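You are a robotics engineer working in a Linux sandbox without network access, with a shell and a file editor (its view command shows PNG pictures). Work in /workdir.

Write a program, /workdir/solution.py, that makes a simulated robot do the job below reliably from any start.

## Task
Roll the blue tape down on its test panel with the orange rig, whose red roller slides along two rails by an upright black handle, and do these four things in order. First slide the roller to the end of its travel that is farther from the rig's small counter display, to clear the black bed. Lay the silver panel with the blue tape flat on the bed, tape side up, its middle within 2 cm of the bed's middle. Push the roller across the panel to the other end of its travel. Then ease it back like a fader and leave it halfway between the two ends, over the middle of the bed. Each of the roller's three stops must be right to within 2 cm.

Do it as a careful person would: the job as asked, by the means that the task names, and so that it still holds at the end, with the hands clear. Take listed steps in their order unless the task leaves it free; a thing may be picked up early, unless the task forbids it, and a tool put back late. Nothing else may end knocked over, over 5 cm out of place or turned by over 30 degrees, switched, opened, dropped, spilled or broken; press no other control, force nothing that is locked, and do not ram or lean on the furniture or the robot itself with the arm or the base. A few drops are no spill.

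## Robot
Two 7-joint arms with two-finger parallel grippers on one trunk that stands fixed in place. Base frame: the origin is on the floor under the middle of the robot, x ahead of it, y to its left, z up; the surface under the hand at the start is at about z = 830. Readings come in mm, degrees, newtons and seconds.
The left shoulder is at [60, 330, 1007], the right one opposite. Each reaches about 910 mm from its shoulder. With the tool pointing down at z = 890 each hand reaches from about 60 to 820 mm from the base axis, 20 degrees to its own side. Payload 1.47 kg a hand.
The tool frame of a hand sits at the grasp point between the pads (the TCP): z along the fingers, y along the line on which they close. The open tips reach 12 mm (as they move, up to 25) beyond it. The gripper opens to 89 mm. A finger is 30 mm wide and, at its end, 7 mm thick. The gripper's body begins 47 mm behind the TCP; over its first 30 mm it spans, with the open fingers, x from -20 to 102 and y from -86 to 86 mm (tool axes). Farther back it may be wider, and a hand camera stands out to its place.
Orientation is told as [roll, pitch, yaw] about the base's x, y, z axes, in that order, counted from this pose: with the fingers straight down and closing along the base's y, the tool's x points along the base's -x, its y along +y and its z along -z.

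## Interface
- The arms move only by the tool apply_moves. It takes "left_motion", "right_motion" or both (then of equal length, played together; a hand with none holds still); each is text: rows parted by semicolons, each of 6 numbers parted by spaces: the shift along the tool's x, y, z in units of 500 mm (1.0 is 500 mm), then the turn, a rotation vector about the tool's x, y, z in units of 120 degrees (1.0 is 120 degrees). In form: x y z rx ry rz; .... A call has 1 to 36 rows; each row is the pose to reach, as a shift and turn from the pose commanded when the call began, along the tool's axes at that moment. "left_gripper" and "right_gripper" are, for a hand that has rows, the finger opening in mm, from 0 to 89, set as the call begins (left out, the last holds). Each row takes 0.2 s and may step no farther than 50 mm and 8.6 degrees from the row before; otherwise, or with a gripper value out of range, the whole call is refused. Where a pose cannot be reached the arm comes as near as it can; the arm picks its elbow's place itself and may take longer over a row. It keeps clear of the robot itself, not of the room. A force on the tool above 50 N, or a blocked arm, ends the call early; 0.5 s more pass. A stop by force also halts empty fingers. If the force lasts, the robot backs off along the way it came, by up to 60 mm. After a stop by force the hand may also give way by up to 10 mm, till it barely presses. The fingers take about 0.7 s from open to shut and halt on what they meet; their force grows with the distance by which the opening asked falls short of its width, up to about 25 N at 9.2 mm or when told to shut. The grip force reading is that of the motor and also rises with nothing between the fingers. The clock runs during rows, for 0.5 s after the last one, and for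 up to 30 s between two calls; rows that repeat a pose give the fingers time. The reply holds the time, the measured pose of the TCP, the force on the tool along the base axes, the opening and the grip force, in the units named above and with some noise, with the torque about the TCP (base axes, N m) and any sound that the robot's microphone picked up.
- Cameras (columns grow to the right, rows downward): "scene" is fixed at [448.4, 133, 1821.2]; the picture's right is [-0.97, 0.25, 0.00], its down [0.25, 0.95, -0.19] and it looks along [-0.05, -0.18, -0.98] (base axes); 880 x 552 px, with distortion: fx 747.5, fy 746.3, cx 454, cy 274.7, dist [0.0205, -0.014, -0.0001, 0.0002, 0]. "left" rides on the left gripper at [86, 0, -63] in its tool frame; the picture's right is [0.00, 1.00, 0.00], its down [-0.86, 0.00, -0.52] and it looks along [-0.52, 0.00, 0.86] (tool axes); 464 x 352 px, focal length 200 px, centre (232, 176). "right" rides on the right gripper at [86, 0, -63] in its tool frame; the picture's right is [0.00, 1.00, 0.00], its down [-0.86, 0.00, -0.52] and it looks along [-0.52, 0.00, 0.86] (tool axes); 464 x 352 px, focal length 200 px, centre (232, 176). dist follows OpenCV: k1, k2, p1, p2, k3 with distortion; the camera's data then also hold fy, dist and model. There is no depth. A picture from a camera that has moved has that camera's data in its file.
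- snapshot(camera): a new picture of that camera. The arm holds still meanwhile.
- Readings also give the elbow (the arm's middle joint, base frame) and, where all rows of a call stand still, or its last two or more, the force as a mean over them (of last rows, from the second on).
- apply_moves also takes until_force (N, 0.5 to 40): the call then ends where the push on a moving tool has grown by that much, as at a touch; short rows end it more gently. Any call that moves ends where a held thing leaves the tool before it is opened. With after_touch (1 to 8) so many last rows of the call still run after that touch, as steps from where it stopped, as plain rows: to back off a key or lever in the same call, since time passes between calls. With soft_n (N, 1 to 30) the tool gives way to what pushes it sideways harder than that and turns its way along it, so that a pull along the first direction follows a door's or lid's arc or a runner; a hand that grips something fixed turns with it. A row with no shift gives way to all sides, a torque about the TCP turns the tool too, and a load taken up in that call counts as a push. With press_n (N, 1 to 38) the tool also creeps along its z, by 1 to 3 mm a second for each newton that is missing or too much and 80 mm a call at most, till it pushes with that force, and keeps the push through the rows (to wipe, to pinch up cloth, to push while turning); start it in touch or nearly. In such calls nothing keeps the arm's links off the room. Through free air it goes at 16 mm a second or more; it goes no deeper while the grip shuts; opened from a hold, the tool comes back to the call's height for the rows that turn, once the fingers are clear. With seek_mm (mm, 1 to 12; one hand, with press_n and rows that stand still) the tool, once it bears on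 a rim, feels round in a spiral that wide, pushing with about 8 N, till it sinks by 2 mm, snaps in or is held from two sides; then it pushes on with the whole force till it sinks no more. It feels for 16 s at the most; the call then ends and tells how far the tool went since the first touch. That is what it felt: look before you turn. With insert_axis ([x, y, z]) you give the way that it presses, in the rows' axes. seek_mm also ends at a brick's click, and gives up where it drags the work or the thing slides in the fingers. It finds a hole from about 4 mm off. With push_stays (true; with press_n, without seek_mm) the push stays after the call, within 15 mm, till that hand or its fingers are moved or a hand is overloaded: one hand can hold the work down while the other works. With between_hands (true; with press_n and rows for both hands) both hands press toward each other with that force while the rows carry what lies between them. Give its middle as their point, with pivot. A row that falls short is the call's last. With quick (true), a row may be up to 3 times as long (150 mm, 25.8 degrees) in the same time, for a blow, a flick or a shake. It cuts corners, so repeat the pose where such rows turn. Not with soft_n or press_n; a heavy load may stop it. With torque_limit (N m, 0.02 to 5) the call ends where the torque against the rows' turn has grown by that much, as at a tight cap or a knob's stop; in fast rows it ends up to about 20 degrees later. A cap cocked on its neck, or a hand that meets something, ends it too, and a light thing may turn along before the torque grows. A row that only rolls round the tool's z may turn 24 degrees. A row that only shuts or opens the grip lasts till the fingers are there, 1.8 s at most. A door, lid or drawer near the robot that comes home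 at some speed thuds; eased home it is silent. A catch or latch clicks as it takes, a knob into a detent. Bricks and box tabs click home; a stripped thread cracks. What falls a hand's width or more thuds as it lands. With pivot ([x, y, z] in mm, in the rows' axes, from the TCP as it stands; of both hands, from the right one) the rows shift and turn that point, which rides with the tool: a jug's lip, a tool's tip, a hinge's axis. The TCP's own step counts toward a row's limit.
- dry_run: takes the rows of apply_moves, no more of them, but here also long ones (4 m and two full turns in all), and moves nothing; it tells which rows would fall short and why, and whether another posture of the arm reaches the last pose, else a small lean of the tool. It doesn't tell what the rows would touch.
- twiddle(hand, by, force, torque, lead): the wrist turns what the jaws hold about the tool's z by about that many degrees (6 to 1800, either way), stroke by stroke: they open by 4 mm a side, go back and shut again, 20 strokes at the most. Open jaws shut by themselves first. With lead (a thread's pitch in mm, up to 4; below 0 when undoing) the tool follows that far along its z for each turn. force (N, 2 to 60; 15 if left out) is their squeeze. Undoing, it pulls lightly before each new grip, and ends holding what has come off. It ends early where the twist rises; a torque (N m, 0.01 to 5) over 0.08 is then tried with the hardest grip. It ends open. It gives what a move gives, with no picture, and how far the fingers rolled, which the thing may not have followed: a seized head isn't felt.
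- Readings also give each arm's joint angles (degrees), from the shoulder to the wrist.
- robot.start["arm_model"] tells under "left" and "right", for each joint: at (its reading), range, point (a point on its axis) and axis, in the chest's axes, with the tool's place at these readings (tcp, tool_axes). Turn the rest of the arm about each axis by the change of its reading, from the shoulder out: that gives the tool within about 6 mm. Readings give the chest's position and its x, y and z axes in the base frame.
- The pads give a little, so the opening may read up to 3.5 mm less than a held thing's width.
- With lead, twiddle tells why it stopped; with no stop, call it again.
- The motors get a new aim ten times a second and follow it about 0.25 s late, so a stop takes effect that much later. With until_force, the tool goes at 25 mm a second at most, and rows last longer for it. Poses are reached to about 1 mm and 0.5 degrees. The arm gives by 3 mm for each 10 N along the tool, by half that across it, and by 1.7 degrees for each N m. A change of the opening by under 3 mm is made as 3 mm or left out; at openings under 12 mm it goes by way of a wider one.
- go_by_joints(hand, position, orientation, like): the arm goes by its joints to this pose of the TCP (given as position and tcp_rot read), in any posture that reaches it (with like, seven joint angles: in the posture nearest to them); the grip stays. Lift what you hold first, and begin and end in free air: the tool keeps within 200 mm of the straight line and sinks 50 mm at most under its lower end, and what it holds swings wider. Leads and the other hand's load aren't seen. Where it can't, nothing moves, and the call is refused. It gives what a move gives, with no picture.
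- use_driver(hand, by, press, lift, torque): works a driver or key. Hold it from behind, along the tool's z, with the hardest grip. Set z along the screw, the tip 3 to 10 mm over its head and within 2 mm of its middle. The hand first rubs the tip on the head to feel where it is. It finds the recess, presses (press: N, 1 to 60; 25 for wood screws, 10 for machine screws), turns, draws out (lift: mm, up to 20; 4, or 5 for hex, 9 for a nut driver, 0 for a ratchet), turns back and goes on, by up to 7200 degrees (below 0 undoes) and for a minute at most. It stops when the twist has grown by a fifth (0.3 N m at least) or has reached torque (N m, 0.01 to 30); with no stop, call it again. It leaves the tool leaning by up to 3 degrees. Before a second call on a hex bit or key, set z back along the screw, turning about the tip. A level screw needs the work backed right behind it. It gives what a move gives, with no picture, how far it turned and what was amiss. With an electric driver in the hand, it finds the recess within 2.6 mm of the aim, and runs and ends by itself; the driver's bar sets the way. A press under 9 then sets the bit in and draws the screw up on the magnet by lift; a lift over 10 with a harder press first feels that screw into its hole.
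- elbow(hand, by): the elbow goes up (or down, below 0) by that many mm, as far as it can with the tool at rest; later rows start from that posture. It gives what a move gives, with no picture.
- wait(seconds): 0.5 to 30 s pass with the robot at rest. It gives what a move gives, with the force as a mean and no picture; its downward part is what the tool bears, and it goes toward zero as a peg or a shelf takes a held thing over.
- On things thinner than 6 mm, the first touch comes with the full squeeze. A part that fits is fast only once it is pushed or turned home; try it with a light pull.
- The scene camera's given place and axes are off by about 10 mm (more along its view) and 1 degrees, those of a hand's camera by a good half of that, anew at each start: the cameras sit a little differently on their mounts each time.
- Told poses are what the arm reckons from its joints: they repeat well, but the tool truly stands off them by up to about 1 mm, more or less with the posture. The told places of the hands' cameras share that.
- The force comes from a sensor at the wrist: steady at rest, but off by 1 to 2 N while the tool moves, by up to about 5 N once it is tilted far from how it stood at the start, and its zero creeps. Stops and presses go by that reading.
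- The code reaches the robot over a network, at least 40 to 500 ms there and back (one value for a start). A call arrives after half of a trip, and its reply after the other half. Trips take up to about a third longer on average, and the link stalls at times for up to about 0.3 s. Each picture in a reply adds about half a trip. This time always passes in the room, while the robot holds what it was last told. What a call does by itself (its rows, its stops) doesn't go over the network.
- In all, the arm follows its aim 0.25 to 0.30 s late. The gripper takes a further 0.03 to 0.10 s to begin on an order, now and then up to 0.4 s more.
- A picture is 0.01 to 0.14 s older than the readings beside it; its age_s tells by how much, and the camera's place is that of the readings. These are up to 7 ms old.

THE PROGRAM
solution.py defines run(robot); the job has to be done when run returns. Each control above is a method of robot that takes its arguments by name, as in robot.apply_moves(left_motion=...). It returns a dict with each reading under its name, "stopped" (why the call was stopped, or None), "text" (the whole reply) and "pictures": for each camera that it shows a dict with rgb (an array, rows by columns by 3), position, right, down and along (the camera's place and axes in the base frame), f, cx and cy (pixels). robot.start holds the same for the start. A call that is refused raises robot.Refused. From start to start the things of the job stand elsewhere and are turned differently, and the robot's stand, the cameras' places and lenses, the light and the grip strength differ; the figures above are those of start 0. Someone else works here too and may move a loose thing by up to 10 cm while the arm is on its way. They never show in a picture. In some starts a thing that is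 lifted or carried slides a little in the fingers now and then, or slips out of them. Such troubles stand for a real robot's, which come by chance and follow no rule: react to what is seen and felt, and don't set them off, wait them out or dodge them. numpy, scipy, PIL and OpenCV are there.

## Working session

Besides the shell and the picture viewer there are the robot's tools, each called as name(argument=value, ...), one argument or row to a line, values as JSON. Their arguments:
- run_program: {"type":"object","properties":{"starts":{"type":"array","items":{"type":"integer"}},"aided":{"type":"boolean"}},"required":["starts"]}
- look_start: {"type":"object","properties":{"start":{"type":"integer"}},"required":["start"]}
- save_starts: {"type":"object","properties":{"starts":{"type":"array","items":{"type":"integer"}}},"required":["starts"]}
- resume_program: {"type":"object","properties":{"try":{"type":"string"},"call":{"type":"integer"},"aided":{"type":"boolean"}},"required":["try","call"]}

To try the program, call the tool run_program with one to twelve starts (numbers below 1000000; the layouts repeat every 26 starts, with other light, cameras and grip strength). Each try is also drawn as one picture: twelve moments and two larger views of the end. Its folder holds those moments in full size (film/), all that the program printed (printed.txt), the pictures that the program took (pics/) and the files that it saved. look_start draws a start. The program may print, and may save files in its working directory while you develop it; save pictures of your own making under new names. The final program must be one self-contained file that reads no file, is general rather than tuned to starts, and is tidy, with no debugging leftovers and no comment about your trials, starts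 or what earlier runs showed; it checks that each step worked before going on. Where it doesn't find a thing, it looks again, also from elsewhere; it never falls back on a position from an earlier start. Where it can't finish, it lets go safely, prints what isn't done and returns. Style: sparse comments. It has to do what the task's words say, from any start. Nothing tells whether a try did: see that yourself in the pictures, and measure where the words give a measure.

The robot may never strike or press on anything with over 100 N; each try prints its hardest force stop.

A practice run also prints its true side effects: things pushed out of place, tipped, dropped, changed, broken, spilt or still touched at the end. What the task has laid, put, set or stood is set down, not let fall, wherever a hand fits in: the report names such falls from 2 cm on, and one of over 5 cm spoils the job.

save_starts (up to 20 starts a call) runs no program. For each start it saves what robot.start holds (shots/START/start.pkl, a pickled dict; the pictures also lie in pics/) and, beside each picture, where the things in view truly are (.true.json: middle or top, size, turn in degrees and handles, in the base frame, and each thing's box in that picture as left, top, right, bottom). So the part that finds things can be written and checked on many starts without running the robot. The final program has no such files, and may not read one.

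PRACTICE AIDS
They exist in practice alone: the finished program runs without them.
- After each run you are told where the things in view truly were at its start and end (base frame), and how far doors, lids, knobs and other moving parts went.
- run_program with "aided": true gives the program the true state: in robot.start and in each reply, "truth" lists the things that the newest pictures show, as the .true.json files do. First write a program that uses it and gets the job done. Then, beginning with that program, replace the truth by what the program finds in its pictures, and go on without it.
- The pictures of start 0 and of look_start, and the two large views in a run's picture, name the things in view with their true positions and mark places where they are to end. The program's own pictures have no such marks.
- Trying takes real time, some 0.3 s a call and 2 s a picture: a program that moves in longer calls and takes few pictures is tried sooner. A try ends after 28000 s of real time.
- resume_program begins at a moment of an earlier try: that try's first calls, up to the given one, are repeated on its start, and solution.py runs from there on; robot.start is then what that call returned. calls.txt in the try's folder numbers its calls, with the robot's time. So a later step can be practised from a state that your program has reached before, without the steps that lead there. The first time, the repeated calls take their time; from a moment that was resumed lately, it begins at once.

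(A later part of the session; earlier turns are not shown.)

View /workdir/runs/023_start3041/film.png

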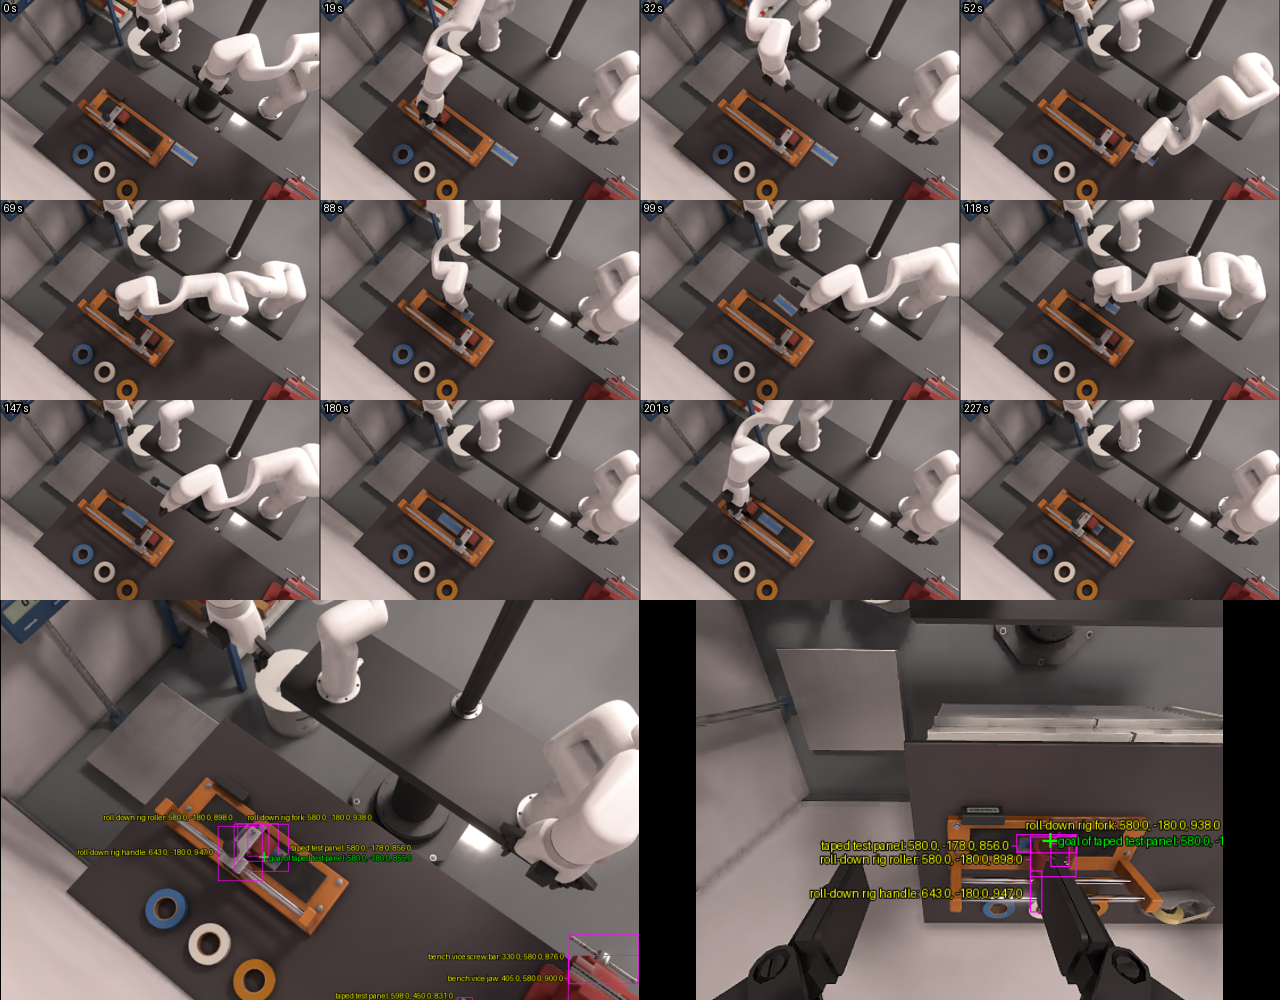

